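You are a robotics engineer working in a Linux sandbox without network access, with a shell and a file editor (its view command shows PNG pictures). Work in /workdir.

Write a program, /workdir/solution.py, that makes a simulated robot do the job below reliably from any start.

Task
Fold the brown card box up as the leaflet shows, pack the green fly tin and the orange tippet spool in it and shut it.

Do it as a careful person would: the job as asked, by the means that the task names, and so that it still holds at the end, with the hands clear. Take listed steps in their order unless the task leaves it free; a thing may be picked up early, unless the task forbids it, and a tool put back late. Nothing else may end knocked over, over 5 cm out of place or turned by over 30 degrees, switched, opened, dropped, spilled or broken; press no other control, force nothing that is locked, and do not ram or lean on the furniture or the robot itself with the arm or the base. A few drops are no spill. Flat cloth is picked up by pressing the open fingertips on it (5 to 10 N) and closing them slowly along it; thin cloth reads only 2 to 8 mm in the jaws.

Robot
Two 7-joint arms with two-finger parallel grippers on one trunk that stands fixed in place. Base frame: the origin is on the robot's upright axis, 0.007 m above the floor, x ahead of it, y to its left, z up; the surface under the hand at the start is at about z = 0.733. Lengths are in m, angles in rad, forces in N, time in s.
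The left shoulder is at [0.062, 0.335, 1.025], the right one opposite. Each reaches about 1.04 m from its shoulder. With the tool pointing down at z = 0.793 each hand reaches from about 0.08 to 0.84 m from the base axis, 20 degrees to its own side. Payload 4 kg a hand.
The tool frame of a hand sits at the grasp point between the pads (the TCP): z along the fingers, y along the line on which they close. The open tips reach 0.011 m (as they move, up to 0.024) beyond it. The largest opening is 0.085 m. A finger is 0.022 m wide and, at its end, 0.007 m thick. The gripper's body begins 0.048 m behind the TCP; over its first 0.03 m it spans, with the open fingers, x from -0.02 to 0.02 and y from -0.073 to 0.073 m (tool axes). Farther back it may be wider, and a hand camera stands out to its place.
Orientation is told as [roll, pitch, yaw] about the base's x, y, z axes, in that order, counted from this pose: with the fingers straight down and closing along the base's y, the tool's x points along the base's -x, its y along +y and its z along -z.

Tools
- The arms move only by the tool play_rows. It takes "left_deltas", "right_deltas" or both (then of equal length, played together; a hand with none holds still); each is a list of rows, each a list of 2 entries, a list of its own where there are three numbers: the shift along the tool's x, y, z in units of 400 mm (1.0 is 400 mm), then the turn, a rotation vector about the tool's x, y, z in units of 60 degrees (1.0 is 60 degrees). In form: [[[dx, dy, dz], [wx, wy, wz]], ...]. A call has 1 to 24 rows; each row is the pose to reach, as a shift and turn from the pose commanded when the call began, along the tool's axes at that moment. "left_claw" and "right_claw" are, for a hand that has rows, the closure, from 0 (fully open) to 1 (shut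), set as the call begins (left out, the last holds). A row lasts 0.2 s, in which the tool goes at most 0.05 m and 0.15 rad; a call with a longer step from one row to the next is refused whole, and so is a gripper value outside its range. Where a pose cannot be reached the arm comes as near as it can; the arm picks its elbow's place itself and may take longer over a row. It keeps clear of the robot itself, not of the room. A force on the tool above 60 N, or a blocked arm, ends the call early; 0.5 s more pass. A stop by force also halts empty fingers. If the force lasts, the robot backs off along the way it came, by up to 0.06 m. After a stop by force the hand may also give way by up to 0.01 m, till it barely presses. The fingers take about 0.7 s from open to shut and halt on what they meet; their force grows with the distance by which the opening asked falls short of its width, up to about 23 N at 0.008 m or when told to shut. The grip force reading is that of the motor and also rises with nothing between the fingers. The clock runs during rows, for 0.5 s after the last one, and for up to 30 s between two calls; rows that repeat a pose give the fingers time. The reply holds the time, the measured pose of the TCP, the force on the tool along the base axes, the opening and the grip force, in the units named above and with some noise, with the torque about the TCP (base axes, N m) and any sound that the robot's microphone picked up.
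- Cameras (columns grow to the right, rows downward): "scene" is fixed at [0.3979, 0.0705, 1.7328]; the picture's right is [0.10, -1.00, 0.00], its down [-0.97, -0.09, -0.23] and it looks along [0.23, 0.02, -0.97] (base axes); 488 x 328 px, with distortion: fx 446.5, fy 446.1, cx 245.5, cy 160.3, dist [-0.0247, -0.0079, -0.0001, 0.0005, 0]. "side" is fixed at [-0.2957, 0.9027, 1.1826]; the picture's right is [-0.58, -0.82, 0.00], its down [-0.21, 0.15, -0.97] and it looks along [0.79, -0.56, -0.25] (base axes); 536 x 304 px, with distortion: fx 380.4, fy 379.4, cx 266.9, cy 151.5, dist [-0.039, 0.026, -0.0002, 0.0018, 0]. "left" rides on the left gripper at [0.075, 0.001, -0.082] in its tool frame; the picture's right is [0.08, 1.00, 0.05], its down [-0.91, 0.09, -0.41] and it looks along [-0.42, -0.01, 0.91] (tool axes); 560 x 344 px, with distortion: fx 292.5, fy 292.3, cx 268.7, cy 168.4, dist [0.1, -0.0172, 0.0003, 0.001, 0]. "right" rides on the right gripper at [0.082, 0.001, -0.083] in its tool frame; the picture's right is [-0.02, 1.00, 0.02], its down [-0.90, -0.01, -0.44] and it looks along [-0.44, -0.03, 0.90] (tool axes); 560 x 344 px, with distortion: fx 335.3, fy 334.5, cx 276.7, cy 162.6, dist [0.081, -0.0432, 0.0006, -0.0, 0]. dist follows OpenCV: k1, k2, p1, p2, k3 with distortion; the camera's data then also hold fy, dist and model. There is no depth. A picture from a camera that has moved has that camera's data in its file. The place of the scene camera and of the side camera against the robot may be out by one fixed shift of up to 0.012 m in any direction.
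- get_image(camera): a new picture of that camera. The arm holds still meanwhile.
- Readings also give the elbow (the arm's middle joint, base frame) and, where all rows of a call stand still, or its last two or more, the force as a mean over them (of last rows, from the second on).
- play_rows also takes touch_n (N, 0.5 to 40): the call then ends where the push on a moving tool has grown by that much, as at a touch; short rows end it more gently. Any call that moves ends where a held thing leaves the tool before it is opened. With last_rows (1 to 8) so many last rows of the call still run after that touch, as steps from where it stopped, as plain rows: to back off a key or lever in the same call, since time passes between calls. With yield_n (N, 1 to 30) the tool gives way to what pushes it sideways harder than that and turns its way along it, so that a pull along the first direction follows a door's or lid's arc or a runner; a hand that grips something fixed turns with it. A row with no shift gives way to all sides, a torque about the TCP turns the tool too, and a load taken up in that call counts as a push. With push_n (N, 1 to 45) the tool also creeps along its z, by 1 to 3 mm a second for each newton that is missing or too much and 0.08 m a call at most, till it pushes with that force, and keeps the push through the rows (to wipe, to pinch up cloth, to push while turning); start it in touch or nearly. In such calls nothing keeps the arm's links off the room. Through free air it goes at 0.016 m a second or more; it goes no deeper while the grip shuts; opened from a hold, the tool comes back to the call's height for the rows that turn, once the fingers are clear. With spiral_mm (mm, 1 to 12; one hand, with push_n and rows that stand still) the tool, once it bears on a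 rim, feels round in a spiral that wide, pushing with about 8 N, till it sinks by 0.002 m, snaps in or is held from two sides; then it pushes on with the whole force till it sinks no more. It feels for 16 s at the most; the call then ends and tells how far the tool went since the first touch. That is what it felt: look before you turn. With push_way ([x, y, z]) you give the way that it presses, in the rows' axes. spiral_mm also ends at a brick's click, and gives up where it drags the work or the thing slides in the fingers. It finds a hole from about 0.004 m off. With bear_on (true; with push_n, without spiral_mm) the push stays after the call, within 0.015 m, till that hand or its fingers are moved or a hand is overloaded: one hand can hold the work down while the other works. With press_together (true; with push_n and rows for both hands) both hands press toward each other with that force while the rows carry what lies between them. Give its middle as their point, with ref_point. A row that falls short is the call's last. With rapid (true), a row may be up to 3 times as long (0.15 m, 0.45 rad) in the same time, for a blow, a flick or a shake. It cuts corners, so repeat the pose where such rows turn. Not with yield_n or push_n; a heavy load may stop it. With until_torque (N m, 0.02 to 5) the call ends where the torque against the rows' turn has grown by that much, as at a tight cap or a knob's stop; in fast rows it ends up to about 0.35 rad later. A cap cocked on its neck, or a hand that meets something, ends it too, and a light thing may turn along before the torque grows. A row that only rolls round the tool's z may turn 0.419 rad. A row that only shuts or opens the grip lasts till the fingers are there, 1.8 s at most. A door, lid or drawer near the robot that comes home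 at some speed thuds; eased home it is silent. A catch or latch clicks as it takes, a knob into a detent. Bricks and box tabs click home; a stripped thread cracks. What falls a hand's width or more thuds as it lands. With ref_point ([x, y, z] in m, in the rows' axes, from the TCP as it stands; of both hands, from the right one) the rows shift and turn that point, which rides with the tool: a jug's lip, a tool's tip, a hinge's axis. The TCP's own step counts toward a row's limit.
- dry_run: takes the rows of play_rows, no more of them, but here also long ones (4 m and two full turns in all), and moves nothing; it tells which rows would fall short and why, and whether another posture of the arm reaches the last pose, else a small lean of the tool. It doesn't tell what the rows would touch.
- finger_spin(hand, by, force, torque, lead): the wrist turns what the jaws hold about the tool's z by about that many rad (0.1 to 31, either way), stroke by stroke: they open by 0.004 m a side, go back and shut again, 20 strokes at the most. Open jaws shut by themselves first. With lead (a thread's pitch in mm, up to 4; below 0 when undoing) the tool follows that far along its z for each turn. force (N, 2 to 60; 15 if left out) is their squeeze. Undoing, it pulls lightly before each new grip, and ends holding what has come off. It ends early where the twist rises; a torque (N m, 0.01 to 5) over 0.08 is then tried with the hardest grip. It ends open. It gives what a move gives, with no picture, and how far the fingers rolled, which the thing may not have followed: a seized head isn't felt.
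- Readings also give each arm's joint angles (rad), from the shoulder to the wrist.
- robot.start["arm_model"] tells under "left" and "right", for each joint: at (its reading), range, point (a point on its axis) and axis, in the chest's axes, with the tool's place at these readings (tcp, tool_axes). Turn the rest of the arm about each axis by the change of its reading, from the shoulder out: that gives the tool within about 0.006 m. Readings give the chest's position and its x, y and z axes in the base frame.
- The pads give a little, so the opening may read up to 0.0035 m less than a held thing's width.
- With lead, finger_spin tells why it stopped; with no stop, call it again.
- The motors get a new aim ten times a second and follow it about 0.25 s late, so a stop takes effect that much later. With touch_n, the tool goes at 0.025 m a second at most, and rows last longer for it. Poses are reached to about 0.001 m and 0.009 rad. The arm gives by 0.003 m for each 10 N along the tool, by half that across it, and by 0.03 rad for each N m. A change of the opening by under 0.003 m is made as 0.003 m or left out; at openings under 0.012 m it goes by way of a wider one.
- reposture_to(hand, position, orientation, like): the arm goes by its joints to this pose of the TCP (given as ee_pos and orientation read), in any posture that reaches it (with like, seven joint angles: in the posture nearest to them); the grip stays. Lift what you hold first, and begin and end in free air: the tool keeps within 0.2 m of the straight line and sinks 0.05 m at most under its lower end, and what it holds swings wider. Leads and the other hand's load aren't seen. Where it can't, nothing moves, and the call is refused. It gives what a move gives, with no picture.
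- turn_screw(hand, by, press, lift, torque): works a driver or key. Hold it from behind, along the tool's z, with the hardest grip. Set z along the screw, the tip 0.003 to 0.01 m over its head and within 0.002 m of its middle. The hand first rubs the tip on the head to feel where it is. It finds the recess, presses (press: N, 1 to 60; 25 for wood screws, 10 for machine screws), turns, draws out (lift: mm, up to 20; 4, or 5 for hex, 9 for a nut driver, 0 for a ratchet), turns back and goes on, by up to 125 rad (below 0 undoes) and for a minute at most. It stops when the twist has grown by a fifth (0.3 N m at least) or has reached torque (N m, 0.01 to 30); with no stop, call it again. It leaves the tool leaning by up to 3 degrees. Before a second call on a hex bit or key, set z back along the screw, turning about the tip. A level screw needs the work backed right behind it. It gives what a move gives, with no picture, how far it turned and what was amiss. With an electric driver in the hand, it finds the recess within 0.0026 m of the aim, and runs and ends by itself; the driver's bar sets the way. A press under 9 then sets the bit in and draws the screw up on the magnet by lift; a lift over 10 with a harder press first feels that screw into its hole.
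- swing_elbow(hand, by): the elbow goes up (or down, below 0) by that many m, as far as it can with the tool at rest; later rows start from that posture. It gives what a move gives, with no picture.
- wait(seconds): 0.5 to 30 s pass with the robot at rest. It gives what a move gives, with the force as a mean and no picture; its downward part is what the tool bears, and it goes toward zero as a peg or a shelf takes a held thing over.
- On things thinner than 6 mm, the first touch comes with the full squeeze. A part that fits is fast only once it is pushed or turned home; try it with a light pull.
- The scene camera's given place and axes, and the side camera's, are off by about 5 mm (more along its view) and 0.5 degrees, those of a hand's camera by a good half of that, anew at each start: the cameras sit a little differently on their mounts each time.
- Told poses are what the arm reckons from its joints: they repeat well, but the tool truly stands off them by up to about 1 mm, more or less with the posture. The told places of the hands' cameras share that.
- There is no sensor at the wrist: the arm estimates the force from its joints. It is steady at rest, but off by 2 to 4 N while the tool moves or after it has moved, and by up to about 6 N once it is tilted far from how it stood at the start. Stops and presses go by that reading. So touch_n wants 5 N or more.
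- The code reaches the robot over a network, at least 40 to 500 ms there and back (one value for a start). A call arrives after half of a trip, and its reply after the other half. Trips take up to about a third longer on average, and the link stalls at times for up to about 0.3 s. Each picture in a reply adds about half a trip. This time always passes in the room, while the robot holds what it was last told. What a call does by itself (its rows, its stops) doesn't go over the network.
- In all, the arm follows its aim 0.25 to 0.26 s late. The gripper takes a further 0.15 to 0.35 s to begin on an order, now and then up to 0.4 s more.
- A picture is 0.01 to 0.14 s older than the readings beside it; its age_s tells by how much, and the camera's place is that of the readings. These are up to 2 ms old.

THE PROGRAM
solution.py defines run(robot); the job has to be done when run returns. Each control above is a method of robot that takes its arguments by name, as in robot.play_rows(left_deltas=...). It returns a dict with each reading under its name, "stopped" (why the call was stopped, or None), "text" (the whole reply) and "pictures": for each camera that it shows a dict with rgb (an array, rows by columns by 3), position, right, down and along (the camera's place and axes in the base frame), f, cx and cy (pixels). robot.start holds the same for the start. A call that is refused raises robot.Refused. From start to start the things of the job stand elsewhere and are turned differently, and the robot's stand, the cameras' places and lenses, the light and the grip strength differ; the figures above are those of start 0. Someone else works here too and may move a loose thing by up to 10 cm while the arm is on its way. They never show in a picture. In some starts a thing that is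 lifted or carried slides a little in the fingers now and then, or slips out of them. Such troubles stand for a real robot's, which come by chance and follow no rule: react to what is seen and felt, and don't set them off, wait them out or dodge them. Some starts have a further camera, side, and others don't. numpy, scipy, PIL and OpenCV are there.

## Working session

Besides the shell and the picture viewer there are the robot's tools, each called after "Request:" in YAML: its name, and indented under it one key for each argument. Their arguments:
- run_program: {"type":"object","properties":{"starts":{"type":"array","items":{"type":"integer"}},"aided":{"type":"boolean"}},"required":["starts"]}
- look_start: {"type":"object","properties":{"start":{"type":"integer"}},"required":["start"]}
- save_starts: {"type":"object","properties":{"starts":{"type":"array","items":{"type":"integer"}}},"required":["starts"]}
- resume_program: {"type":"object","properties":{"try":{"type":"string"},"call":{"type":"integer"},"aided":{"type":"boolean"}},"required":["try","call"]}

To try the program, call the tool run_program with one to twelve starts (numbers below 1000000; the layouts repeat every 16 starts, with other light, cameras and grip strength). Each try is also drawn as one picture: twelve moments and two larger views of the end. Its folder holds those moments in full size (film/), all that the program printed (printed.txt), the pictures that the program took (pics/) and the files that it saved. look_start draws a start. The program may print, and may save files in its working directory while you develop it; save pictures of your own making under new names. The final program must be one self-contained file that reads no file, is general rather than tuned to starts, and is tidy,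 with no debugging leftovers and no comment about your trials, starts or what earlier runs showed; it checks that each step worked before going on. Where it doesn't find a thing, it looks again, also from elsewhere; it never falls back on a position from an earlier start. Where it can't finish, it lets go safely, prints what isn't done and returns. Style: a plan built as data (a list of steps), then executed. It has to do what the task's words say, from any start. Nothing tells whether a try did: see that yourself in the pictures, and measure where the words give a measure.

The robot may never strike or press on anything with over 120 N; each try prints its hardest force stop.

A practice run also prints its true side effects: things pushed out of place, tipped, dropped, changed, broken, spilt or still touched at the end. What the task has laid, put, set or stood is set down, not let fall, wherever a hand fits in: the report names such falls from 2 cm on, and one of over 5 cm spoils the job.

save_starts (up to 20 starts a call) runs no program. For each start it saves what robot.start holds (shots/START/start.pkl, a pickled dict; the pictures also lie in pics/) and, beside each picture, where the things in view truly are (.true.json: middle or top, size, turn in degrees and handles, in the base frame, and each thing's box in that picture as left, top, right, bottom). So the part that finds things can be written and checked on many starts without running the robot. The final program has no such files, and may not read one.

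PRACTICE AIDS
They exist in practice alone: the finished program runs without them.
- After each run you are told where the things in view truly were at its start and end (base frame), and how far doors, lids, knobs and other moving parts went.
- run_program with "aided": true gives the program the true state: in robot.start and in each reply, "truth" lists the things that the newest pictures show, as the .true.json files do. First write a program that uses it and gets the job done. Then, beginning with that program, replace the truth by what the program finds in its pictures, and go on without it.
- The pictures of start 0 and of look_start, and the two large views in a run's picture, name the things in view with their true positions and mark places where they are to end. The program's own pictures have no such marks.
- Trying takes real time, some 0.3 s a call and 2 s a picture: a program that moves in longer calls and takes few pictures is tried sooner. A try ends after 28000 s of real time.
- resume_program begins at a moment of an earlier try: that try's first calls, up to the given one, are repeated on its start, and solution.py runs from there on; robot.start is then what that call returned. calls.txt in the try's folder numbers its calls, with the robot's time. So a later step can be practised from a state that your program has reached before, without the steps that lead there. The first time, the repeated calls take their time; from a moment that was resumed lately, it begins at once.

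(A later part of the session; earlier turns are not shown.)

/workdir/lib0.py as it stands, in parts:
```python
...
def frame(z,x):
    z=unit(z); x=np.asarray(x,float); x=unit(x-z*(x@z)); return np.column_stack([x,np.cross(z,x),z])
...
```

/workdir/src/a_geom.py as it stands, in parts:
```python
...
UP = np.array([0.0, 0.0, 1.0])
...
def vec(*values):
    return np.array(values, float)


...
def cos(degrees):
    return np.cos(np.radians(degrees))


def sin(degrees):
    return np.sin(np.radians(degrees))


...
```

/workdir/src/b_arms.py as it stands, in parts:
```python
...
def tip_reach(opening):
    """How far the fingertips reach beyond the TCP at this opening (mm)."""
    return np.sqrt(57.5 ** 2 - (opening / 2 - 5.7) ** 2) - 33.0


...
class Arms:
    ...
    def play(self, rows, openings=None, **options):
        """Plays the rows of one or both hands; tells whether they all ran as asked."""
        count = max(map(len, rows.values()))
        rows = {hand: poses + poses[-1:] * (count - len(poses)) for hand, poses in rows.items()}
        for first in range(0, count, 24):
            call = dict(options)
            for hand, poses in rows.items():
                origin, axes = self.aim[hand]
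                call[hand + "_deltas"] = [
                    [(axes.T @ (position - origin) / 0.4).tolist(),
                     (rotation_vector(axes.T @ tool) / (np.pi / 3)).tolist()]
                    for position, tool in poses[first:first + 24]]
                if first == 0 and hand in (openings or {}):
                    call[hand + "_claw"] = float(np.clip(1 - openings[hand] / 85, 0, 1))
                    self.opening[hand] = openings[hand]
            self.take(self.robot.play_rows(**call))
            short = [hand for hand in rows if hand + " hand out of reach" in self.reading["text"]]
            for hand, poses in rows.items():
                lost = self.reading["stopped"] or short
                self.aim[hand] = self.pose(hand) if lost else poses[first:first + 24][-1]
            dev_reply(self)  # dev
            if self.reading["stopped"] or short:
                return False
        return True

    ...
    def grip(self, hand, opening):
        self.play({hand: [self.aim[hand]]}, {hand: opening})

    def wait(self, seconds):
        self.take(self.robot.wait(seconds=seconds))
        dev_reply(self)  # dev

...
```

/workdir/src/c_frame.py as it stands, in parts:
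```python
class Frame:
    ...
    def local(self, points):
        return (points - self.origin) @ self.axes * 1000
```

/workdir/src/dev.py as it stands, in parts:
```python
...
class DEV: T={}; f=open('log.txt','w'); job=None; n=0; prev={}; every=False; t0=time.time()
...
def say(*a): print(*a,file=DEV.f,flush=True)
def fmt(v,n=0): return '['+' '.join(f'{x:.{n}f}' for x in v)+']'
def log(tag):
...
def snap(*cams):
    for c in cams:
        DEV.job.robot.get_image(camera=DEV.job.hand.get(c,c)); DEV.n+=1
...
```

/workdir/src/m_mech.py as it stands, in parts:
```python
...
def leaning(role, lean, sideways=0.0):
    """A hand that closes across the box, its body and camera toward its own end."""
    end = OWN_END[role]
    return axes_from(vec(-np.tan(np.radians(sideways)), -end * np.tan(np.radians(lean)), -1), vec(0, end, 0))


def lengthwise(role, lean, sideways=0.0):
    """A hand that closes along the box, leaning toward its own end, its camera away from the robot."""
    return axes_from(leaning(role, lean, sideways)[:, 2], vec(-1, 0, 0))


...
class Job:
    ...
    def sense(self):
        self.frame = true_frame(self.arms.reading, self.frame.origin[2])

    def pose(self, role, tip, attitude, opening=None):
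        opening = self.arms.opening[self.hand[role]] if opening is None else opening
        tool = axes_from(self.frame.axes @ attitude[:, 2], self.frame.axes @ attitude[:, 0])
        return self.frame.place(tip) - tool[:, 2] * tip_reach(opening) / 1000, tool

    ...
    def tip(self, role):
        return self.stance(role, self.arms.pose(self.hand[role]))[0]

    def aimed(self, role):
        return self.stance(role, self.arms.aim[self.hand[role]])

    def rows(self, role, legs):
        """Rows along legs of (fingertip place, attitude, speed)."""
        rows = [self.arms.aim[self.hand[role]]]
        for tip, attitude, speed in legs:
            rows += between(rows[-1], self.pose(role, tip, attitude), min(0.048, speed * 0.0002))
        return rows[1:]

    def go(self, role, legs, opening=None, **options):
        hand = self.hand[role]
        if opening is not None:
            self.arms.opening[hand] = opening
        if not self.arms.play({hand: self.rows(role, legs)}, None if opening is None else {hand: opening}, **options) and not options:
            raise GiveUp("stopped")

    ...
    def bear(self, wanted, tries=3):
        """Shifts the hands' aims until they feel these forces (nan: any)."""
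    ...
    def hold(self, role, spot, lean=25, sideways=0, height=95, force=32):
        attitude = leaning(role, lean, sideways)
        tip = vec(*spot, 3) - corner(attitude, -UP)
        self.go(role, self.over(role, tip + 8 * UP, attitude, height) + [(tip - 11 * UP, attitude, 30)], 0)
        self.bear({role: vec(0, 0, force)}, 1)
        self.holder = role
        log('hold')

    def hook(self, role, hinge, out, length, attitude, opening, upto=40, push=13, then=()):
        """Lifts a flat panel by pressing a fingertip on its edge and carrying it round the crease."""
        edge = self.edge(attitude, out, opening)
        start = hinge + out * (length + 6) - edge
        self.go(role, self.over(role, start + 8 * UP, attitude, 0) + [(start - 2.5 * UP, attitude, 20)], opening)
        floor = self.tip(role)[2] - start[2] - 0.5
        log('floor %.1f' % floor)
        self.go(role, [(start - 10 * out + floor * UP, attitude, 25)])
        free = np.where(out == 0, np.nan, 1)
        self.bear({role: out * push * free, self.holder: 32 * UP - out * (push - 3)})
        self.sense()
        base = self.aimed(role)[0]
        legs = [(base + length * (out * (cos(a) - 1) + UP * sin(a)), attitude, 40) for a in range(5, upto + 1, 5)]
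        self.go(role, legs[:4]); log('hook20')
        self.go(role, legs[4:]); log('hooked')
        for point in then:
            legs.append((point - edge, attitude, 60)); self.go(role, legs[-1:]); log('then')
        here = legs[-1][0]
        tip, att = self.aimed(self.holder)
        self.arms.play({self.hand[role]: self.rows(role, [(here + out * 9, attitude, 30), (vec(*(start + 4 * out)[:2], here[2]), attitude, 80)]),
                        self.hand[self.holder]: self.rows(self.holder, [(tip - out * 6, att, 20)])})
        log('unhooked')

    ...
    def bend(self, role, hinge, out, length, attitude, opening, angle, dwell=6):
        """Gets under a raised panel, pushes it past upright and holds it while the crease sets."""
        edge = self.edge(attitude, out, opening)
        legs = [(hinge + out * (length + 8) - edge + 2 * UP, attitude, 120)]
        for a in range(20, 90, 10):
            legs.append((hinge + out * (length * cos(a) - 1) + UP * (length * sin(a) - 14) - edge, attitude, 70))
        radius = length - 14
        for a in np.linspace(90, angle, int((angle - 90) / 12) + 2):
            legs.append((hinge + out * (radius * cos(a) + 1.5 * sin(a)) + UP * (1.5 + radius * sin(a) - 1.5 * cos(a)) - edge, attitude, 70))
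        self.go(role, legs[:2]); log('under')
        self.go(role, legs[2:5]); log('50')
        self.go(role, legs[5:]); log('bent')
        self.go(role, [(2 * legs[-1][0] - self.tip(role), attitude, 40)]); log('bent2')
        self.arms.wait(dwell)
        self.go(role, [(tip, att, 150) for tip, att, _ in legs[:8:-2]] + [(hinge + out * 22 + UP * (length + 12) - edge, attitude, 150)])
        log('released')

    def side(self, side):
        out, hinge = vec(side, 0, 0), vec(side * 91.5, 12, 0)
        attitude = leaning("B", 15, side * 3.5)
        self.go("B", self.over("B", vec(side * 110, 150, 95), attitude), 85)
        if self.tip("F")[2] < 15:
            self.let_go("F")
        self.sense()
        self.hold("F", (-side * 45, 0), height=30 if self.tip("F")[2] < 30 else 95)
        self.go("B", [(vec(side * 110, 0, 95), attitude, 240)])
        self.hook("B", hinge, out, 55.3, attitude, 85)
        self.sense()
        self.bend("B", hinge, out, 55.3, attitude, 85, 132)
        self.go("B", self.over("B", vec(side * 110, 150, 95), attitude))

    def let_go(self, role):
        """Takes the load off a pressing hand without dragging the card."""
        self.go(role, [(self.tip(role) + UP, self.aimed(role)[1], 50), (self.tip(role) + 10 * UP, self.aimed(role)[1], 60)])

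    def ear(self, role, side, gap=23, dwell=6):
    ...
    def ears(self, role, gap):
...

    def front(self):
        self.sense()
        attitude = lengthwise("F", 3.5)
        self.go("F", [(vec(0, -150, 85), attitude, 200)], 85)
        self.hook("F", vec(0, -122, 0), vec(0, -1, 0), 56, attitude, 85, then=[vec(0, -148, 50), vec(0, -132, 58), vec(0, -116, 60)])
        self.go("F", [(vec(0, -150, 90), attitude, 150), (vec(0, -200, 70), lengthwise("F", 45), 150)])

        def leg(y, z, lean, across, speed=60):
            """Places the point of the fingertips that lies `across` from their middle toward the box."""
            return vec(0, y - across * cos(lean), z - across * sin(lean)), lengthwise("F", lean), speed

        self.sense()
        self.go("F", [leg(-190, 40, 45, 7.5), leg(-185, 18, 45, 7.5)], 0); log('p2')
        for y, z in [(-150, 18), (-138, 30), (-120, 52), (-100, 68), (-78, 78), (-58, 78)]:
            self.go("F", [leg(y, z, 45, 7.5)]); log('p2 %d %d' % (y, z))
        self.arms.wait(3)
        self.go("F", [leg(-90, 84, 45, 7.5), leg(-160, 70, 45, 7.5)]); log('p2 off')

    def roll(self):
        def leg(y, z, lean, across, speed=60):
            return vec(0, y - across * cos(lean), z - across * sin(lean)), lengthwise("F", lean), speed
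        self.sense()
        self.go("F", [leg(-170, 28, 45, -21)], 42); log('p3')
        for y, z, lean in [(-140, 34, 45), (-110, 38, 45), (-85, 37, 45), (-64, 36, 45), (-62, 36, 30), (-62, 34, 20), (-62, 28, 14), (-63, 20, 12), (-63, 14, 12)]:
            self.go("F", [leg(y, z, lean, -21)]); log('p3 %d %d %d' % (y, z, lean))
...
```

```bash
cd /workdir && python3 - <<'E'
s=open('src/m_mech.py').read()
a=s.index('    def front(')
s=s[:a]+'''    def front(self):
        def leg(y, z, lean, across, speed=60):
            """Places the point of the fingertips that lies `across` from their middle toward the box."""
            return vec(0, y - across * cos(lean), z - across * sin(lean)), lengthwise("F", lean), speed

        self.sense()
        attitude = lengthwise("F", 4)
        self.go("F", [(vec(0, -150, 85), attitude, 200)], 60)
        then = [leg(y, z, lean, -30) for y, z, lean in [(-148, 40, 4), (-132, 44, 6), (-116, 52, 12), (-100, 62, 22), (-80, 72, 34), (-62, 75, 40)]]
        self.hook("F", vec(0, -122, 0), vec(0, -1, 0), 56, attitude, 60, then=then)
        self.arms.wait(3)
        self.go("F", [leg(-90, 80, 40, -30), leg(-135, 95, 40, -30), leg(-190, 80, 45, -30, 150)]); log('off')

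    def roll(self):
        def leg(y, z, lean, across, speed=60):
            return vec(0, y - across * cos(lean), z - across * sin(lean)), lengthwise("F", lean), speed
        self.sense()
        self.go("F", [leg(-140, 58, 45, 25, 150)], 50); log('p3')
        for y, z, lean, w in [(-110, 64, 45, 50), (-80, 70, 45, 50), (-55, 70, 40, 50), (-37, 66, 34, 50), (-33, 56, 25, 50), (-31, 48, 20, 43), (-29, 38, 12, 43), (-28, 26, 10, 43), (-36, 18, 6, 32), (-46, 17, 3, 20)]:
            self.go("F", [leg(y, z, lean, w / 2)] * 2, w); log('p3 %d %d %d' % (y, z, lean))
        self.go("F", [leg(-60.6, 18, 0, 0)] * 4, 0); log('pinch')
        self.go("F", [leg(-60.6, 18, 0, 0)] * 4, 25); log('open')
        self.go("F", [leg(-60.6, 90, 0, 0), leg(-120, 100, 10, 0)]); log('up')
'''
s=s.replace("""        for point in then:
            legs.append((point - edge, attitude, 60)); self.go(role, legs[-1:]); log('then')
""","""        for leg in then:
            self.go(role, [leg]); log('then')
        if then:
            return self.bear({self.holder: 32 * UP}, 1)
""")
open('src/m_mech.py','w').write(s)
E
cat > e1.py <<'E'
def run(robot):
    j=Job(robot);j.holder='B'
    try:
        for side in (-1,1):
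            j.ear('F',side,35,2);j.go('F', [(vec(side * 90, -115, 85), leaning('F', 12), 200)])
        j.front();j.roll();snap('F','scene')
    except GiveUp as e: say('GIVEUP',e)
E
./B 17 62
```

```text
(no output)
```

Request:
resume_program:
  try: "017_start10"
  call: 62
  aided: true

```text
start 10: the program ran to its end; ended at 214 s after 46 calls; force stops 0; side effects: swap box is still touched; picture: runs/018_start10/film.png
truly, at the start (base frame, m): brown card box middle [0.519, 0.074, 0.735], turned 176.0 degrees; green fly tin middle [0.593, 0.405, 0.741], turned -45.0 degrees; brown card box inside top [0.519, 0.072, 0.736], turned 176.0 degrees; orange tippet spool middle [0.659, -0.314, 0.741], turned -74.0 degrees; brown card box lid flap middle [0.5, -0.185, 0.735], turned to -0.0 degrees (shut 90.0, open 0.0); brown card box lid middle [0.506, -0.104, 0.735], turned to -0.0 degrees (shut 90.0, open 0.0); brown card box left lid wing middle [0.613, -0.114, 0.735], turned to 0.0 degrees (shut 90.0, open 0.0); brown card box back wall middle [0.512, -0.017, 0.735], turned to -0.0 degrees (shut 90.0, open 0.0); brown card box right lid wing middle [0.399, -0.099, 0.735], turned to 0.0 degrees (shut 90.0, open 0.0); brown card box inner wall middle [0.53, 0.227, 0.735], turned to -0.0 degrees (shut 90.0, open 0.0); brown card box left back ear middle [0.631, -0.024, 0.735], turned to 0.0 degrees (shut 90.0, open 0.0); brown card box wall top middle [0.528, 0.197, 0.735], turned to -0.0 degrees (shut 90.0, open 0.0); brown card box front wall middle [0.525, 0.166, 0.735], turned to -0.0 degrees (shut 90.0, open 0.0); brown card box right back ear middle [0.394, -0.007, 0.735], turned to 0.0 degrees (shut 90.0, open 0.0); brown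 card box right front ear middle [0.407, 0.173, 0.735], turned to -0.0 degrees (shut 90.0, open 0.0); brown card box left front ear middle [0.644, 0.156, 0.735], turned to -0.0 degrees (shut 90.0, open 0.0)
truly, at the end (base frame, m): brown card box middle [0.521, 0.075, 0.735], turned 176.0 degrees; green fly tin middle [0.593, 0.405, 0.741], turned -45.0 degrees; brown card box inside top [0.521, 0.073, 0.736], turned 176.0 degrees; orange tippet spool middle [0.659, -0.314, 0.741], turned -74.0 degrees; brown card box back wall middle [0.515, -0.017, 0.735], turned to 0.0 degrees (shut 90.0, open 0.0); brown card box right back ear middle [0.45, 0.019, 0.766], turned to 89.9 degrees (shut 90.0, open 0.0); brown card box left back ear middle [0.587, 0.009, 0.769], turned to 88.7 degrees (shut 90.0, open 0.0); brown card box inner wall middle [0.529, 0.207, 0.762], turned to 69.4 degrees (shut 90.0, open 0.0); brown card box right side middle [0.425, 0.081, 0.762], turned to 81.4 degrees (shut 90.0, open 0.0); brown card box left side middle [0.619, 0.069, 0.762], turned to 75.1 degrees (shut 90.0, open 0.0); brown card box right front ear middle [0.458, 0.146, 0.766], turned to 77.5 degrees (shut 90.0, open 0.0); brown card box left front ear middle [0.596, 0.137, 0.769], turned to 77.7 degrees (shut 90.0, open 0.0); brown card box front wall middle [0.527, 0.167, 0.735], turned to 0.3 degrees (shut 90.0, open 0.0); brown card box wall top middle [0.529, 0.197, 0.735], turned to 5.7 degrees (shut 90.0, open 0.0); brown card box lid middle [0.509, -0.103, 0.735], turned to -0.0 degrees (shut 90.0, open 0.0); brown card box left lid wing middle [0.616, -0.113, 0.735], turned to 0.0 degrees (shut 90.0, open 0.0)
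truly, parts that move: brown card box lid flap turns from 90 (shut) to 0 (open) degrees: -0 at the start, -0 to -0 on the way, -0 at the end; brown card box lid turns from 90 (shut) to 0 (open) degrees: -0 at the start, -0 to -0 on the way, -0 at the end; brown card box left lid wing turns from 90 (shut) to 0 (open) degrees: 0 at the start, 0 to 0 on the way, 0 at the end; brown card box back wall turns from 90 (shut) to 0 (open) degrees: -0 at the start, -0 to -0 on the way, 0 at the end; brown card box right lid wing turns from 90 (shut) to 0 (open) degrees: 0 at the start, 0 to 0 on the way, 0 at the end; brown card box inner wall turns from 90 (shut) to 0 (open) degrees: -0 at the start, -0 to 131.5 on the way, 69.4 at the end; brown card box left back ear turns from 90 (shut) to 0 (open) degrees: 0 at the start, 0 to 150.8 on the way, 88.7 at the end; brown card box wall top turns from 90 (shut) to 0 (open) degrees: -0 at the start, -0 to 19.5 on the way, 5.7 at the end
```

```bash
cd /workdir && ./L 220 | grep -v -e bear -e e30 -e e90 -e under -e ' 50:' -e hook20 | sed 's/ B\[[^]]*\]/ B/'
```

```text
#65 147s e137: F[-81.3 -36.0 25.7]f[0 -1 0]w53 Bf[3 3 26] box[0 -0 1]176 LFE=132 LS=78 
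#66 149s pinched: F[-76.4 -36.6 25.5]f[-1 -2 0]w36 Bf[3 3 26] box[0 -0 1]176 LFE=138 LS=88 
#68 154s ear released: F[-89.0 -85.7 85.3]f[1 -1 -1]w38 Bf[3 3 27] box[0 -0 1]176 LFE=78 LS=75 
#72 160s e137: F[81.2 -36.6 25.6]f[2 -1 -0]w53 Bf[3 3 26] box[0 0 1]176 RFE=133 RS=83 
#73 162s pinched: F[75.9 -36.8 25.7]f[1 -1 0]w36 Bf[3 3 26] box[0 0 1]176 RFE=137 RS=89 
#75 167s ear released: F[88.6 -86.0 85.3]f[-0 0 -1]w39 Bf[3 3 26] box[-1 -0 1]176 RFE=78 RS=81 
#78 172s floor -0.7: F[-0.4 -154.3 1.9]f[3 -0 6]w61 Bf[2 2 26] box[-0 -0 1]176  
#83 178s hooked: F[-0.7 -133.0 38.4]f[2 -12 4]w63 Bf[-1 8 29] box[-0 -0 1]176 IW=22 WT=20 
#84 179s then: F[-0.9 -126.8 44.3]f[3 -12 6]w63 Bf[-1 8 29] box[-0 -0 1]176 IW=32 
#85 181s then: F[-0.7 -107.5 55.0]f[4 -8 18]w63 Bf[-1 8 29] box[-0 -0 1]176 IW=65 WT=10 
#86 182s then: F[-0.6 -87.4 60.4]f[2 -2 5]w61 Bf[-0 9 30] box[-0 -0 1]176 IW=88 WT=13 
#87 183s then: F[-0.2 -72.0 72.4]f[1 -2 -2]w60 Bf[-1 8 29] box[-0 -0 1]176 IW=42 WT=6 
#88 184s then: F[0.3 -55.3 88.4]f[3 -0 2]w60 Bf[-1 8 30] box[-0 -0 1]176  
#89 185s then: F[-0.1 -39.0 94.1]f[2 -1 1]w60 Bf[-1 8 29] box[-0 -0 1]176  
#92 192s off: F[-0.4 -168.8 101.2]f[3 0 1]w60 Bf[-0 1 31] box[-0 -0 1]176  
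#93 194s p3: F[0.4 -157.9 41.2]f[2 -0 2]w50 Bf[-0 0 30] box[-0 -0 1]176  
#94 196s p3 -110 64 45: F[0.1 -127.8 47.4]f[2 -3 -0]w50 Bf[-0 0 30] box[-0 -0 1]176 FW=2 IW=46 WT=7 
#95 197s p3 -80 70 45: F[-0.4 -99.7 53.2]f[1 -6 3]w51 Bf[-0 0 30] box[-0 -0 1]176 FW=4 IW=86 WT=15 
#96 199s p3 -55 70 40: F[-0.0 -75.6 54.9]f[1 -6 1]w50 Bf[-0 0 30] box[-0 -0 1]176 FW=7 IW=115 WT=17 
#97 200s p3 -37 66 34: F[0.2 -58.5 53.2]f[1 -2 2]w50 Bf[-0 0 30] box[-0 -0 1]176 FW=4 IW=127 WT=15 
#98 201s p3 -33 56 25: F[0.2 -55.4 46.2]f[1 -3 2]w50 Bf[-0 0 30] box[-0 -0 1]176 FW=1 IW=132 WT=15 
#99 202s p3 -31 48 20: F[0.1 -50.4 40.8]f[2 -1 1]w43 Bf[-0 0 30] box[-0 -0 1]176 FW=0 IW=70 WT=6 
#100 203s p3 -29 38 12: F[-0.3 -49.7 34.1]f[2 -2 1]w43 Bf[-0 -0 30] box[-0 -0 1]176  
#101 204s p3 -28 26 10: F[-0.1 -49.4 23.1]f[2 1 2]w43 Bf[-0 0 30] box[-0 -0 1]176  
#102 206s p3 -36 18 6: F[-0.1 -51.8 16.8]f[2 -1 0]w32 Bf[-0 0 30] box[-0 -0 1]176  
#103 207s p3 -46 17 3: F[-0.0 -55.6 16.9]f[2 -2 0]w20 Bf[-0 0 30] box[-0 -0 1]176  
#104 208s pinch: F[-0.2 -60.3 18.4]f[0 -1 -0] Bf[-0 0 30] box[-0 -0 1]176  
#105 210s open: F[-0.5 -60.6 18.6]f[1 -0 -0]w25 Bf[-0 0 30] box[-0 -0 1]176  
#106 214s up: F[0.5 -119.7 99.6]f[1 -0 0]w25 Bf[-0 0 30] box[-0 -0 1]176  
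```

```bash
cd /workdir
python3 - <<'E'
s=open('src/m_mech.py').read()
a=s.index('    def front(');b=s.index('    def roll(')
s=s[:a]+'''    def front(self):
        def leg(y, z, lean, across, speed=60):
            """Places the point of the fingertips that lies `across` from their middle toward the box."""
            return vec(0, y - across * cos(lean), z - across * sin(lean)), lengthwise("F", lean), speed

        def carried(wall, lean):
            return leg(-64.1 - 58.6 * cos(wall) - 27 * sin(lean), 1.5 + 58.6 * sin(wall) + 27 * cos(lean), lean, 0, 50)

        self.let_go("B")
        self.sense()
        self.hold("B", (0, -5), height=12)
        attitude = lengthwise("F", 4)
        self.go("F", [(vec(0, -150, 85), attitude, 200)], 60)
        self.hook("F", vec(0, -122, 0), vec(0, -1, 0), 56, attitude, 60, upto=45)
        self.sense()
        self.go("F", [leg(-192, 30, 40, -30, 100), leg(-186, 7, 40, -30), leg(-166, 7, 40, -30)]); log('scoop')
        self.go("F", [leg(-158, 16, 40, -13)] * 4, 26); log('scoop')
        self.go("F", [carried(0, 40)]); log('deep')
        self.arms.grip(self.hand["F"], 0); log('gripped')
        for wall, lean in [(15, 25), (30, 10), (45, -5), (60, -15), (75, -15), (90, -15)]:
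            self.go("F", [carried(wall, lean)]); log('carry %d' % wall)
        self.arms.wait(4)
        self.go("F", [carried(75, -15), carried(55, -15)]); log('back')
        self.arms.grip(self.hand["F"], 46); log('open')
        self.go("F", [leg(-100, 115, 0, 0, 150), leg(-160, 105, 25, 0, 150), leg(-180, 70, 45, 0, 150)]); log('off')
        self.let_go("B")
        self.sense()
        self.hold("B", (0, 25), height=12)

'''+s[b:]
s=s.replace("""[leg(-140, 58, 45, 25, 150)], 50)""","""[leg(-140, 64, 45, 24, 150)], 48)""")
s=s.replace("""[(-110, 64, 45, 50), (-80, 70, 45, 50), (-55, 70, 40, 50), (-37, 66, 34, 50), (-33, 56, 25, 50),""","""[(-110, 66, 45, 48), (-80, 70, 45, 48), (-55, 70, 40, 48), (-38, 66, 34, 48), (-34, 56, 25, 48),""")
open('src/m_mech.py','w').write(s)
E
cat > e1.py <<'E'
def run(robot):
    j=Job(robot);j.holder='B'
    try:
        j.front();j.roll();snap('F','scene')
    except GiveUp as e: say('GIVEUP',e)
E
./B 18 76
```

```text
(no output)
```

Request:
resume_program:
  try: "018_start10"
  call: 76
  aided: true

```text
start 10: the program ran to its end; ended at 236 s after 44 calls; force stops 0; side effects: swap box is still touched; picture: runs/019_start10/film.png
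truly, at the start (base frame, m): brown card box middle [0.519, 0.074, 0.735], turned 176.0 degrees; green fly tin middle [0.593, 0.405, 0.741], turned -45.0 degrees; brown card box inside top [0.519, 0.072, 0.736], turned 176.0 degrees; orange tippet spool middle [0.659, -0.314, 0.741], turned -74.0 degrees; brown card box lid flap middle [0.5, -0.185, 0.735], turned to -0.0 degrees (shut 90.0, open 0.0); brown card box lid middle [0.506, -0.104, 0.735], turned to -0.0 degrees (shut 90.0, open 0.0); brown card box left lid wing middle [0.613, -0.114, 0.735], turned to 0.0 degrees (shut 90.0, open 0.0); brown card box back wall middle [0.512, -0.017, 0.735], turned to -0.0 degrees (shut 90.0, open 0.0); brown card box right lid wing middle [0.399, -0.099, 0.735], turned to 0.0 degrees (shut 90.0, open 0.0); brown card box inner wall middle [0.53, 0.227, 0.735], turned to -0.0 degrees (shut 90.0, open 0.0); brown card box left back ear middle [0.631, -0.024, 0.735], turned to 0.0 degrees (shut 90.0, open 0.0); brown card box wall top middle [0.528, 0.197, 0.735], turned to -0.0 degrees (shut 90.0, open 0.0); brown card box front wall middle [0.525, 0.166, 0.735], turned to -0.0 degrees (shut 90.0, open 0.0); brown card box right back ear middle [0.394, -0.007, 0.735], turned to 0.0 degrees (shut 90.0, open 0.0); brown card box right front ear middle [0.407, 0.173, 0.735], turned to -0.0 degrees (shut 90.0, open 0.0); brown card box left front ear middle [0.644, 0.156, 0.735], turned to -0.0 degrees (shut 90.0, open 0.0)
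truly, at the end (base frame, m): brown card box middle [0.523, 0.072, 0.735], turned 177.0 degrees; green fly tin middle [0.593, 0.405, 0.741], turned -45.0 degrees; brown card box inside top [0.522, 0.07, 0.736], turned 177.0 degrees; orange tippet spool middle [0.659, -0.314, 0.741], turned -74.0 degrees; brown card box inner wall middle [0.527, 0.166, 0.815], turned to 20.3 degrees (shut 90.0, open 0.0); brown card box back wall middle [0.518, -0.02, 0.735], turned to 0.0 degrees (shut 90.0, open 0.0); brown card box wall top middle [0.527, 0.167, 0.785], turned to 15.5 degrees (shut 90.0, open 0.0); brown card box right back ear middle [0.447, 0.015, 0.77], turned to 89.8 degrees (shut 90.0, open 0.0); brown card box left back ear middle [0.593, 0.007, 0.771], turned to 88.6 degrees (shut 90.0, open 0.0); brown card box front wall middle [0.527, 0.151, 0.758], turned to 57.6 degrees (shut 90.0, open 0.0); brown card box left side middle [0.623, 0.067, 0.761], turned to 69.8 degrees (shut 90.0, open 0.0); brown card box right side middle [0.422, 0.077, 0.761], turned to 71.3 degrees (shut 90.0, open 0.0); brown card box right front ear middle [0.453, 0.142, 0.77], turned to 79.4 degrees (shut 90.0, open 0.0); brown card box left front ear middle [0.6, 0.135, 0.771], turned to 78.6 degrees (shut 90.0, open 0.0); brown card box lid middle [0.513, -0.106, 0.735], turned to -0.0 degrees (shut 90.0, open 0.0); brown card box right lid wing middle [0.406, -0.104, 0.735], turned to 0.0 degrees (shut 90.0, open 0.0)
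truly, parts that move: brown card box lid flap turns from 90 (shut) to 0 (open) degrees: -0 at the start, -0 to -0 on the way, -0 at the end; brown card box lid turns from 90 (shut) to 0 (open) degrees: -0 at the start, -0 to -0 on the way, -0 at the end; brown card box left lid wing turns from 90 (shut) to 0 (open) degrees: 0 at the start, 0 to 0 on the way, 0 at the end; brown card box back wall turns from 90 (shut) to 0 (open) degrees: -0 at the start, -0 to -0 on the way, 0 at the end; brown card box right lid wing turns from 90 (shut) to 0 (open) degrees: 0 at the start, 0 to 0 on the way, 0 at the end; brown card box inner wall turns from 90 (shut) to 0 (open) degrees: -0 at the start, -0 to 41.3 on the way, 20.3 at the end; brown card box left back ear turns from 90 (shut) to 0 (open) degrees: 0 at the start, 0 to 88.7 on the way, 88.6 at the end; brown card box wall top turns from 90 (shut) to 0 (open) degrees: -0 at the start, -0 to 32.7 on the way, 15.5 at the end
```

```bash
cd /workdir && ./L 260 | grep -v -e bear -e e30 -e e90 -e under -e ' 50:' -e hook20 | sed 's/ B\[[^]]*\]/ B/'
```

```text
#79 172s hold: F[89.8 -115.1 84.1]f[1 0 -0]w39 Bf[3 4 26] box[-1 -1 1]176  
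#81 177s floor -0.7: F[0.2 -155.0 1.9]f[2 -2 6]w61 Bf[3 4 26] box[-1 -1 1]176  
#86 184s hooked: F[0.6 -129.1 42.5]f[2 -12 6]w63 Bf[-0 9 30] box[0 1 1]176 IW=27 WT=21 
#87 185s unhooked: F[-0.0 -158.1 40.8]f[0 -0 -0]w61 Bf[-1 1 28] box[0 1 1]176 IW=9 WT=6 
#88 188s scoop: F[-0.3 -143.3 25.9]f[1 -2 1]w61 Bf[-1 1 28] box[0 1 1]176 FW=1 IW=10 WT=7 
#89 189s scoop: F[0.1 -148.6 23.9]f[2 -3 1]w26 Bf[-1 1 28] box[0 1 1]176 FW=5 IW=14 WT=10 
#90 190s deep: F[0.5 -140.4 21.5]f[2 -3 0]w26 Bf[-1 1 28] box[0 1 1]176 FW=7 IW=15 WT=11 
#91 191s gripped: F[-0.3 -136.8 22.5]f[2 -0 0]w3 Bf[-1 1 28] box[0 1 1]176 FW=5 IW=26 WT=18 
#92 192s carry 15: F[-0.6 -129.6 40.3]f[0 2 -4]w3 Bf[-1 1 28] box[0 1 1]176 FW=20 
#93 194s carry 30: F[-0.7 -117.4 56.1]f[-1 5 -5]w3 Bf[-1 1 27] box[0 -0 1]176 FW=35 
#94 195s carry 45: F[-0.8 -102.2 68.2]f[-1 5 -7]w3 Bf[-1 1 28] box[0 -0 1]176 FW=49 IW=26 RFE=78 RS=80 
#95 196s carry 60: F[-1.0 -86.9 75.4]f[-2 -0 -10]w3 Bf[-0 1 28] box[0 -0 1]176 FW=63 IW=24 LFE=80 LS=74 RFE=82 RS=78 WT=16 
#96 197s carry 75: F[-0.6 -79.0 78.4]f[0 -8 -13]w3 Bf[1 4 26] box[0 1 1]176 FW=70 IW=20 LFE=83 LS=73 RFE=84 WT=13 
#97 198s carry 90: F[-1.1 -70.6 80.0]f[-4 -16 -12]w3 Bf[2 13 25] box[-1 4 1]177 FW=75 IW=18 LFE=84 RFE=85 RS=77 WT=11 
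#99 204s back: F[-0.7 -86.9 74.0]f[-3 7 -7]w3 Bf[0 5 29] box[-1 3 1]177 FW=58 IW=27 LFE=78 RFE=80 WT=17 
#100 207s open: F[-0.3 -85.5 77.2]f[-0 -2 -1]w46 Bf[-0 5 29] box[-1 3 1]177 FW=57 IW=15 LS=72 RFE=79 RS=76 WT=9 
#101 209s off: F[-0.9 -179.7 70.3]f[3 -0 2]w46 Bf[0 6 29] box[-1 3 1]177 FW=40 IW=12 RFE=78 WT=7 
#104 214s hold: F[-2.8 -184.1 69.6]f[2 -0 1]w46 Bf[4 3 27] box[-0 -0 1]177  
#105 215s p3: F[-0.2 -157.5 47.1]f[2 -1 2]w49 Bf[4 3 27] box[0 0 1]177  
#106 217s p3 -110 66 45: F[-0.0 -127.6 48.7]f[2 -2 1]w49 Bf[4 3 27] box[0 0 1]177 FW=56 RFE=78 
#107 218s p3 -80 70 45: F[-0.1 -97.7 53.2]f[1 -3 0]w49 Bf[4 3 27] box[0 0 1]177 FW=77 IW=13 LFE=84 LS=70 RFE=85 RS=74 WT=9 
#108 219s p3 -55 70 40: F[-0.2 -74.6 54.6]f[2 -4 3]w49 Bf[4 3 27] box[0 0 1]177 FW=94 IW=14 LFE=103 RFE=106 WT=11 
#109 221s p3 -38 66 34: F[-0.4 -58.8 55.9]f[2 -3 8]w50 Bf[3 3 27] box[0 0 1]177 FW=99 IW=19 LFE=120 LS=68 RFE=131 RS=72 WT=18 
#110 223s p3 -34 56 25: F[-1.2 -55.1 49.3]f[0 -3 8]w53 Bf[3 3 27] box[0 0 1]177 FW=98 LFE=113 LS=66 RFE=124 RS=72 WT=23 
#111 224s p3 -31 48 20: F[-1.1 -50.1 44.6]f[2 -3 8]w48 Bf[4 3 27] box[0 0 1]177 IW=22 LFE=115 RFE=122 WT=25 
#112 225s p3 -29 38 12: F[-1.3 -48.4 38.6]f[2 -2 12]w49 Bf[3 2 26] box[0 0 1]177 FW=100 IW=27 LFE=125 LS=68 RFE=131 RS=71 WT=33 
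#113 227s p3 -28 26 10: F[-1.3 -46.0 32.6]f[5 -2 20]w52 Bf[3 3 26] box[0 0 1]177 FW=101 IW=35 LFE=132 LS=71 RFE=133 RS=70 
#114 228s p3 -36 18 6: F[-1.8 -47.7 31.7]f[6 -2 28]w53 Bf[3 2 26] box[0 0 1]177 IW=38 LFE=133 RFE=134 RS=70 WT=32 
#115 229s p3 -46 17 3: F[-1.9 -49.6 32.0]f[7 -0 27]w53 Bf[3 2 26] box[0 0 1]177 IW=40 LFE=135 LS=72 RFE=136 
#116 230s pinch: F[-2.0 -52.1 33.3]f[5 3 26]w53 Bf[3 3 26] box[0 0 1]177 IW=41 LFE=136 RFE=137 RS=72 
#117 233s open: F[-2.9 -49.9 38.7]f[7 6 36]w34 Bf[3 2 26] box[0 0 1]177 FW=100 LFE=131 RFE=131 RS=72 WT=31 
#118 236s up: F[-0.1 -120.4 100.9]f[2 1 -0]w25 Bf[4 3 27] box[-1 -0 1]177 FW=58 IW=20 LFE=79 LS=70 RFE=79 RS=71 WT=16 
```

```bash
cd /workdir && grep -h "RS=1[0-9][0-9]" -A1 runs/010_start0/log.txt runs/011_start0/log.txt | cut -c1-200 | head -30
```

```text
x95 l[-18.4 -4.2 6.4] F[1 -2 27] r[96.0 0.4 29.8] F[4 1 0]  RS=104.0 ([-1 0 2] -155.0 0)
x140 l[-18.4 -4.1 6.4] F[1 -1 27] r[139.5 -0.8 31.2] F[-2 0 -2]  RS=50.3 ([-1 0 2] -155.0 0)
x85 l[-18.4 -4.1 6.4] F[1 -2 26] r[86.6 0.1 30.2] F[5 -1 -1]  RS=120.8 ([-1 0 2] -155.0 0)
x140 l[-18.4 -4.1 6.4] F[1 -2 26] r[139.4 -0.2 31.0] F[0 0 -1]  RS=59.8 ([-1 0 2] -155.0 0)
x75 l[-18.4 -4.1 6.4] F[1 -1 27] r[76.0 -0.5 35.8] F[2 2 1]  RS=128.8 ([-1 0 2] -155.0 0)
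x130 l[-18.4 -4.1 6.4] F[1 -1 27] r[129.4 -1.3 34.8] F[-2 0 2]  RS=64.5 ([-1 0 2] -155.0 0)
x65 l[-18.9 -3.8 6.4] F[0 -1 26] r[69.0 -2.7 31.0] F[10 2 2]  RBE=-7.6 RFE=-7.6 RS=139.3 ([-1 0 2] -155.0 0)
x65 l[-19.0 -3.7 6.4] F[0 -1 26] r[64.6 -1.1 65.1] F[-1 1 -2]  RBE=-1.1 RFE=-1.1 RS=70.9 ([-1 0 2] -155.0 0)
--
x70 l[-19.0 -3.7 6.4] F[0 -1 26] r[70.7 -0.4 34.5] F[2 1 0]  RBE=-1.1 RFE=-1.1 RS=134.3 ([-2 1 2] -155.0 0)
x60 l[-19.4 -3.9 6.4] F[-1 -1 25] r[63.1 -0.3 28.7] F[13 2 14]  BW=0.1 FW=0.1 LFE=0.1 LID=-0.1 RBE=-19.5 RFE=-19.5 RS=144.9 ([-2 0 2] -155.0 0)
x60 l[-19.5 -3.8 6.4] F[0 -1 26] r[59.8 -0.2 65.2] F[0 2 -2]  BW=0.1 FW=0.1 LFE=0.1 LID=-0.1 RBE=-9.1 RFE=-9.1 RS=77.6 ([-2 0 2] -155.0 0)
--
x70 l[-19.5 -3.8 6.4] F[0 -1 26] r[70.1 -0.2 34.7] F[1 1 0]  BW=0.1 FW=0.1 LFE=0.1 LID=-0.1 RBE=-9.1 RFE=-9.1 RS=134.1 ([-2 0 2] -155.0 0)
x60 l[-19.5 -3.8 6.5] F[-1 0 25] r[61.5 -0.3 25.1] F[13 6 19]  BW=0.1 FW=0.1 LFE=0.1 LID=-0.1 RBE=-34.1 RFE=-34.1 RS=149.7 ([-2 0 2] -155.0 0)
x60 l[-19.5 -3.8 6.4] F[0 -1 26] r[59.9 -0.3 65.4] F[1 0 -1]  FW=0.1 LFE=0.1 LID=-0.1 RBE=-22.9 RFE=-22.9 RS=82.4 ([-2 0 2] -155.0 0)
--
hold l[-19.6 -3.6 6.7] F[-1 0 26] r[61.0 -1.3 23.0] F[11 4 17]  FW=0.1 LFE=0.1 LID=-0.1 RBE=-44.6 RFE=-44.7 RS=152.4 ([-2 0 2] -155.0 0)
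w20 l[-19.7 -3.5 6.7] F[-1 0 26] r[58.1 -1.2 17.9] F[3 1 10]  FW=0.1 LFE=0.1 LID=-0.1 RBE=-75.1 RFE=-75.1 RS=159.9 ([-3 0 2] -155.0 0)
rel l[-19.8 -3.5 6.6] F[-1 -1 26] r[59.5 -0.6 64.2] F[-1 0 0]  FW=0.1 LFE=0.1 LID=-0.1 RBE=-42.8 RFE=-42.9 RS=95.6 ([-3 0 2] -155.0 0)
--
in l[-17.8 -4.2 6.4] F[2 -3 27] r[75.0 -0.4 36.2] F[2 2 -1]  RS=130.3 ([0 0 2] -155.0 0)
out w0 l[-17.8 -4.2 6.4] F[2 -3 27] r[134.7 -0.3 35.9] F[-2 1 -1]  RS=64.4 ([0 0 2] -155.0 0)
in l[-17.8 -4.2 6.4] F[2 -2 27] r[74.8 -1.0 36.3] F[1 -1 2]  RS=130.7 ([0 0 2] -155.0 0)
out w0 l[-17.8 -4.2 6.4] F[2 -2 27] r[135.0 -0.1 36.1] F[-1 -1 0]  RS=67.2 ([0 0 2] -155.0 0)
in l[-17.8 -4.2 6.4] F[2 -2 27] r[75.2 -0.5 36.0] F[1 -1 0]  RS=130.4 ([0 0 2] -155.0 0)
out w0 l[-17.8 -4.1 6.4] F[2 -2 27] r[134.6 -1.2 35.1] F[-1 1 -1]  RS=69.3 ([0 0 2] -155.0 0)
in l[-17.8 -4.1 6.4] F[1 -2 27] r[75.0 -1.7 34.6] F[2 1 0]  RS=131.7 ([0 0 2] -155.0 0)
out w0 l[-17.8 -4.1 6.4] F[1 -2 27] r[134.8 -0.7 35.9] F[-1 -1 0]  RS=71.1 ([0 0 2] -155.0 0)
in l[-17.8 -4.1 6.4] F[2 -2 27] r[75.2 -1.5 34.7] F[2 0 -2]  RS=131.2 ([0 0 2] -155.0 0)
```

```bash
cd /workdir && cat >> src/dev.py <<'E'

from scipy.spatial import cKDTree
import functools
@functools.lru_cache(200)
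def hand_cloud(w):
    t=tip_reach(w);P=[]
    def ring(x0,x1,y,z):
        for x in np.linspace(x0,x1,int((x1-x0)/9)+2): P.extend([(x,y,z),(x,-y,z)])
        for v in np.linspace(-y,y,int(2*y/9)+2): P.extend([(x0,v,z),(x1,v,z)])
    for z in np.arange(t,-100,-7):
        y=np.interp(-z,[-t,5-t,35-t,44-t,60,75,100],[w/2+7.5,w/2+13.5,w/2+17,w/2+26,61+w*.14,61+w*.14,40]);x=11 if z>t-40 else 19.5
        ring(-x,x,y,z)
    for z in np.arange(-90,-360,-9):
        r=37.5 if z>-145 else 46
        for a in range(0,360,12): P.append((r*cos(a),r*sin(a),z))
    for z in np.arange(-82,-121,-9): ring(-53,-32,15,z); ring(40,100,15,max(z,-113))
    for z in (-145,-160): ring(0,70,45,z)
    return np.array(P)/1000
def dev_clear(arms,rows):
    best=(1e9,0)
    for k in range(len(next(iter(rows.values())))):
        C=[]
        for h in arms.aim:
            p,R=rows[h][k] if h in rows else arms.pose(h)
            C.append(hand_cloud(int(arms.opening[h]))@R.T+p)
        d=cKDTree(C[0]).query(C[1],distance_upper_bound=0.03)[0];i=d.argmin()
        if d[i]<best[0]: best=(d[i],C[1][i])
    if best[0]<0.018: say(f'   !! hands {best[0]*1e3:.0f} mm apart at {fmt(DEV.job.frame.local(best[1]))} in call {DEV.n+1}')
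E
python3 - <<'E'
s=open('src/b_arms.py').read()
s=s.replace("""        for first in range(0, count, 24):
""","""        dev_clear(self, rows)  # dev
        for first in range(0, count, 24):
""")
open('src/b_arms.py','w').write(s)
s=open('src/m_mech.py').read()
s=s.replace("""        self.go(role, [(2 * legs[-1][0] - self.tip(role), attitude, 40)]); log('bent2')
        self.arms.wait(dwell)
""","""        push = -out * sin(angle) + UP * cos(angle)
        for _ in range(4):
            lag = (legs[-1][0] - self.tip(role)) @ push
            self.go(role, [(self.aimed(role)[0] + push * np.clip(1.3 * lag, -8, 8), attitude, 40)] * 6); log('bent2 lag %.1f' % lag)
        self.arms.wait(dwell); log('dwelt')
""")
s=s.replace("""self.bend("B", hinge, out, 55.3, attitude, 85, 132)""","""self.bend("B", hinge, out, 55.3, attitude, 85, 145, 5)""")
s=s.replace("""[(15, 25), (30, 10), (45, -5), (60, -15), (75, -15), (90, -15)]""","""[(20, 32), (40, 22), (60, 12), (85, 4)]""")
s=s.replace("""        self.arms.wait(4)
        self.go("F", [carried(75, -15), carried(55, -15)]); log('back')
""","""        for wall, lean in [(60, 0), (40, -3), (30, -5), (18, -8)]:
            self.go("F", [carried(wall, lean)]); log('back %d' % wall)
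        self.arms.wait(4)
        self.go("F", [carried(35, 5)]); log('relaxed')
""")
s=s.replace("""            return leg(-64.1 - 58.6 * cos(wall) - 27 * sin(lean), 1.5 + 58.6 * sin(wall) + 27 * cos(lean), lean, 0, 50)""",
"""            return leg(-64.1 - 58.6 * cos(wall) - reach * sin(lean), 1.5 + 58.6 * sin(wall) + reach * cos(lean), lean, 0, 50)""").replace("def carried(wall, lean):","def carried(wall, lean, reach=24):").replace("[carried(0, 40)]","[carried(4, 42)]")
s=s.replace("[leg(-100, 115, 0, 0, 150), leg(-160, 105, 25, 0, 150),","[leg(-112, 110, 5, 0, 150), leg(-165, 105, 25, 0, 150),")
open('src/m_mech.py','w').write(s)
E
cat > e1.py <<'E'
def run(robot):
    j=Job(robot)
    try:
        j.side(1);j.side(-1);j.ears('B',23);j.ears('F',24);j.front();j.roll();snap('F','scene')
    except GiveUp as e: say('GIVEUP',e)
E
./B 14 3
```

```text
(no output)
```

Request:
resume_program:
  try: "014_start10"
  call: 3
  aided: true

```text
start 10: the program ran to its end; ended at 260 s after 124 calls; force stops 0; side effects: swap box is still touched; swap box inner is still touched; picture: runs/020_start10/film.png
truly, at the start (base frame, m): brown card box middle [0.519, 0.074, 0.735], turned 176.0 degrees; green fly tin middle [0.593, 0.405, 0.741], turned -45.0 degrees; brown card box inside top [0.519, 0.072, 0.736], turned 176.0 degrees; orange tippet spool middle [0.659, -0.314, 0.741], turned -74.0 degrees; brown card box lid flap middle [0.5, -0.185, 0.735], turned to -0.0 degrees (shut 90.0, open 0.0); brown card box lid middle [0.506, -0.104, 0.735], turned to -0.0 degrees (shut 90.0, open 0.0); brown card box left lid wing middle [0.613, -0.114, 0.735], turned to 0.0 degrees (shut 90.0, open 0.0); brown card box back wall middle [0.512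, -0.017, 0.735], turned to -0.0 degrees (shut 90.0, open 0.0); brown card box right lid wing middle [0.399, -0.099, 0.735], turned to 0.0 degrees (shut 90.0, open 0.0); brown card box inner wall middle [0.53, 0.227, 0.735], turned to -0.0 degrees (shut 90.0, open 0.0); brown card box left back ear middle [0.631, -0.024, 0.735], turned to 0.0 degrees (shut 90.0, open 0.0); brown card box wall top middle [0.528, 0.197, 0.735], turned to -0.0 degrees (shut 90.0, open 0.0); brown card box front wall middle [0.525, 0.166, 0.735], turned to -0.0 degrees (shut 90.0, open 0.0); brown card box right back ear middle [0.394, -0.007, 0.735], turned to 0.0 degrees (shut 90.0, open 0.0); brown card box right front ear middle [0.407, 0.173, 0.735], turned to -0.0 degrees (shut 90.0, open 0.0); brown card box left front ear middle [0.644, 0.156, 0.735], turned to -0.0 degrees (shut 90.0, open 0.0)
truly, at the end (base frame, m): brown card box middle [0.524, 0.078, 0.735], turned 176.0 degrees; green fly tin middle [0.593, 0.405, 0.741], turned -45.0 degrees; brown card box inside top [0.524, 0.076, 0.736], turned 176.0 degrees; orange tippet spool middle [0.659, -0.314, 0.741], turned -74.0 degrees; brown card box wall top middle [0.529, 0.145, 0.793], turned to 39.8 degrees (shut 90.0, open 0.0); brown card box inner wall middle [0.527, 0.117, 0.804], turned to 35.7 degrees (shut 90.0, open 0.0); brown card box front wall middle [0.529, 0.144, 0.762], turned to 85.1 degrees (shut 90.0, open 0.0); brown card box back wall middle [0.517, -0.014, 0.735], turned to -0.0 degrees (shut 90.0, open 0.0); brown card box left back ear middle [0.584, 0.012, 0.765], turned to 88.1 degrees (shut 90.0, open 0.0); brown card box right back ear middle [0.455, 0.021, 0.765], turned to 87.9 degrees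 (shut 90.0, open 0.0); brown card box right front ear middle [0.464, 0.144, 0.765], turned to 88.9 degrees (shut 90.0, open 0.0); brown card box left front ear middle [0.593, 0.134, 0.765], turned to 88.9 degrees (shut 90.0, open 0.0); brown card box left side middle [0.618, 0.071, 0.762], turned to 84.7 degrees (shut 90.0, open 0.0); brown card box right side middle [0.43, 0.085, 0.762], turned to 84.7 degrees (shut 90.0, open 0.0); brown card box lid middle [0.511, -0.1, 0.735], turned to 0.0 degrees (shut 90.0, open 0.0); brown card box left lid wing middle [0.618, -0.11, 0.735], turned to 0.0 degrees (shut 90.0, open 0.0)
truly, parts that move: brown card box lid flap turns from 90 (shut) to 0 (open) degrees: -0 at the start, -0 to -0 on the way, 0 at the end; brown card box lid turns from 90 (shut) to 0 (open) degrees: -0 at the start, -0 to -0 on the way, 0 at the end; brown card box left lid wing turns from 90 (shut) to 0 (open) degrees: 0 at the start, 0 to 0 on the way, 0 at the end; brown card box back wall turns from 90 (shut) to 0 (open) degrees: -0 at the start, -0 to -0 on the way, -0 at the end; brown card box right lid wing turns from 90 (shut) to 0 (open) degrees: 0 at the start, 0 to 0 on the way, 0 at the end; brown card box inner wall turns from 90 (shut) to 0 (open) degrees: -0 at the start, -0 to 53.7 on the way, 35.7 at the end; brown card box left back ear turns from 90 (shut) to 0 (open) degrees: 0 at the start, -24.1 to 150.3 on the way, 88.1 at the end; brown card box wall top turns from 90 (shut) to 0 (open) degrees: -0 at the start, -0 to 55.5 on the way, 39.8 at the end
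```

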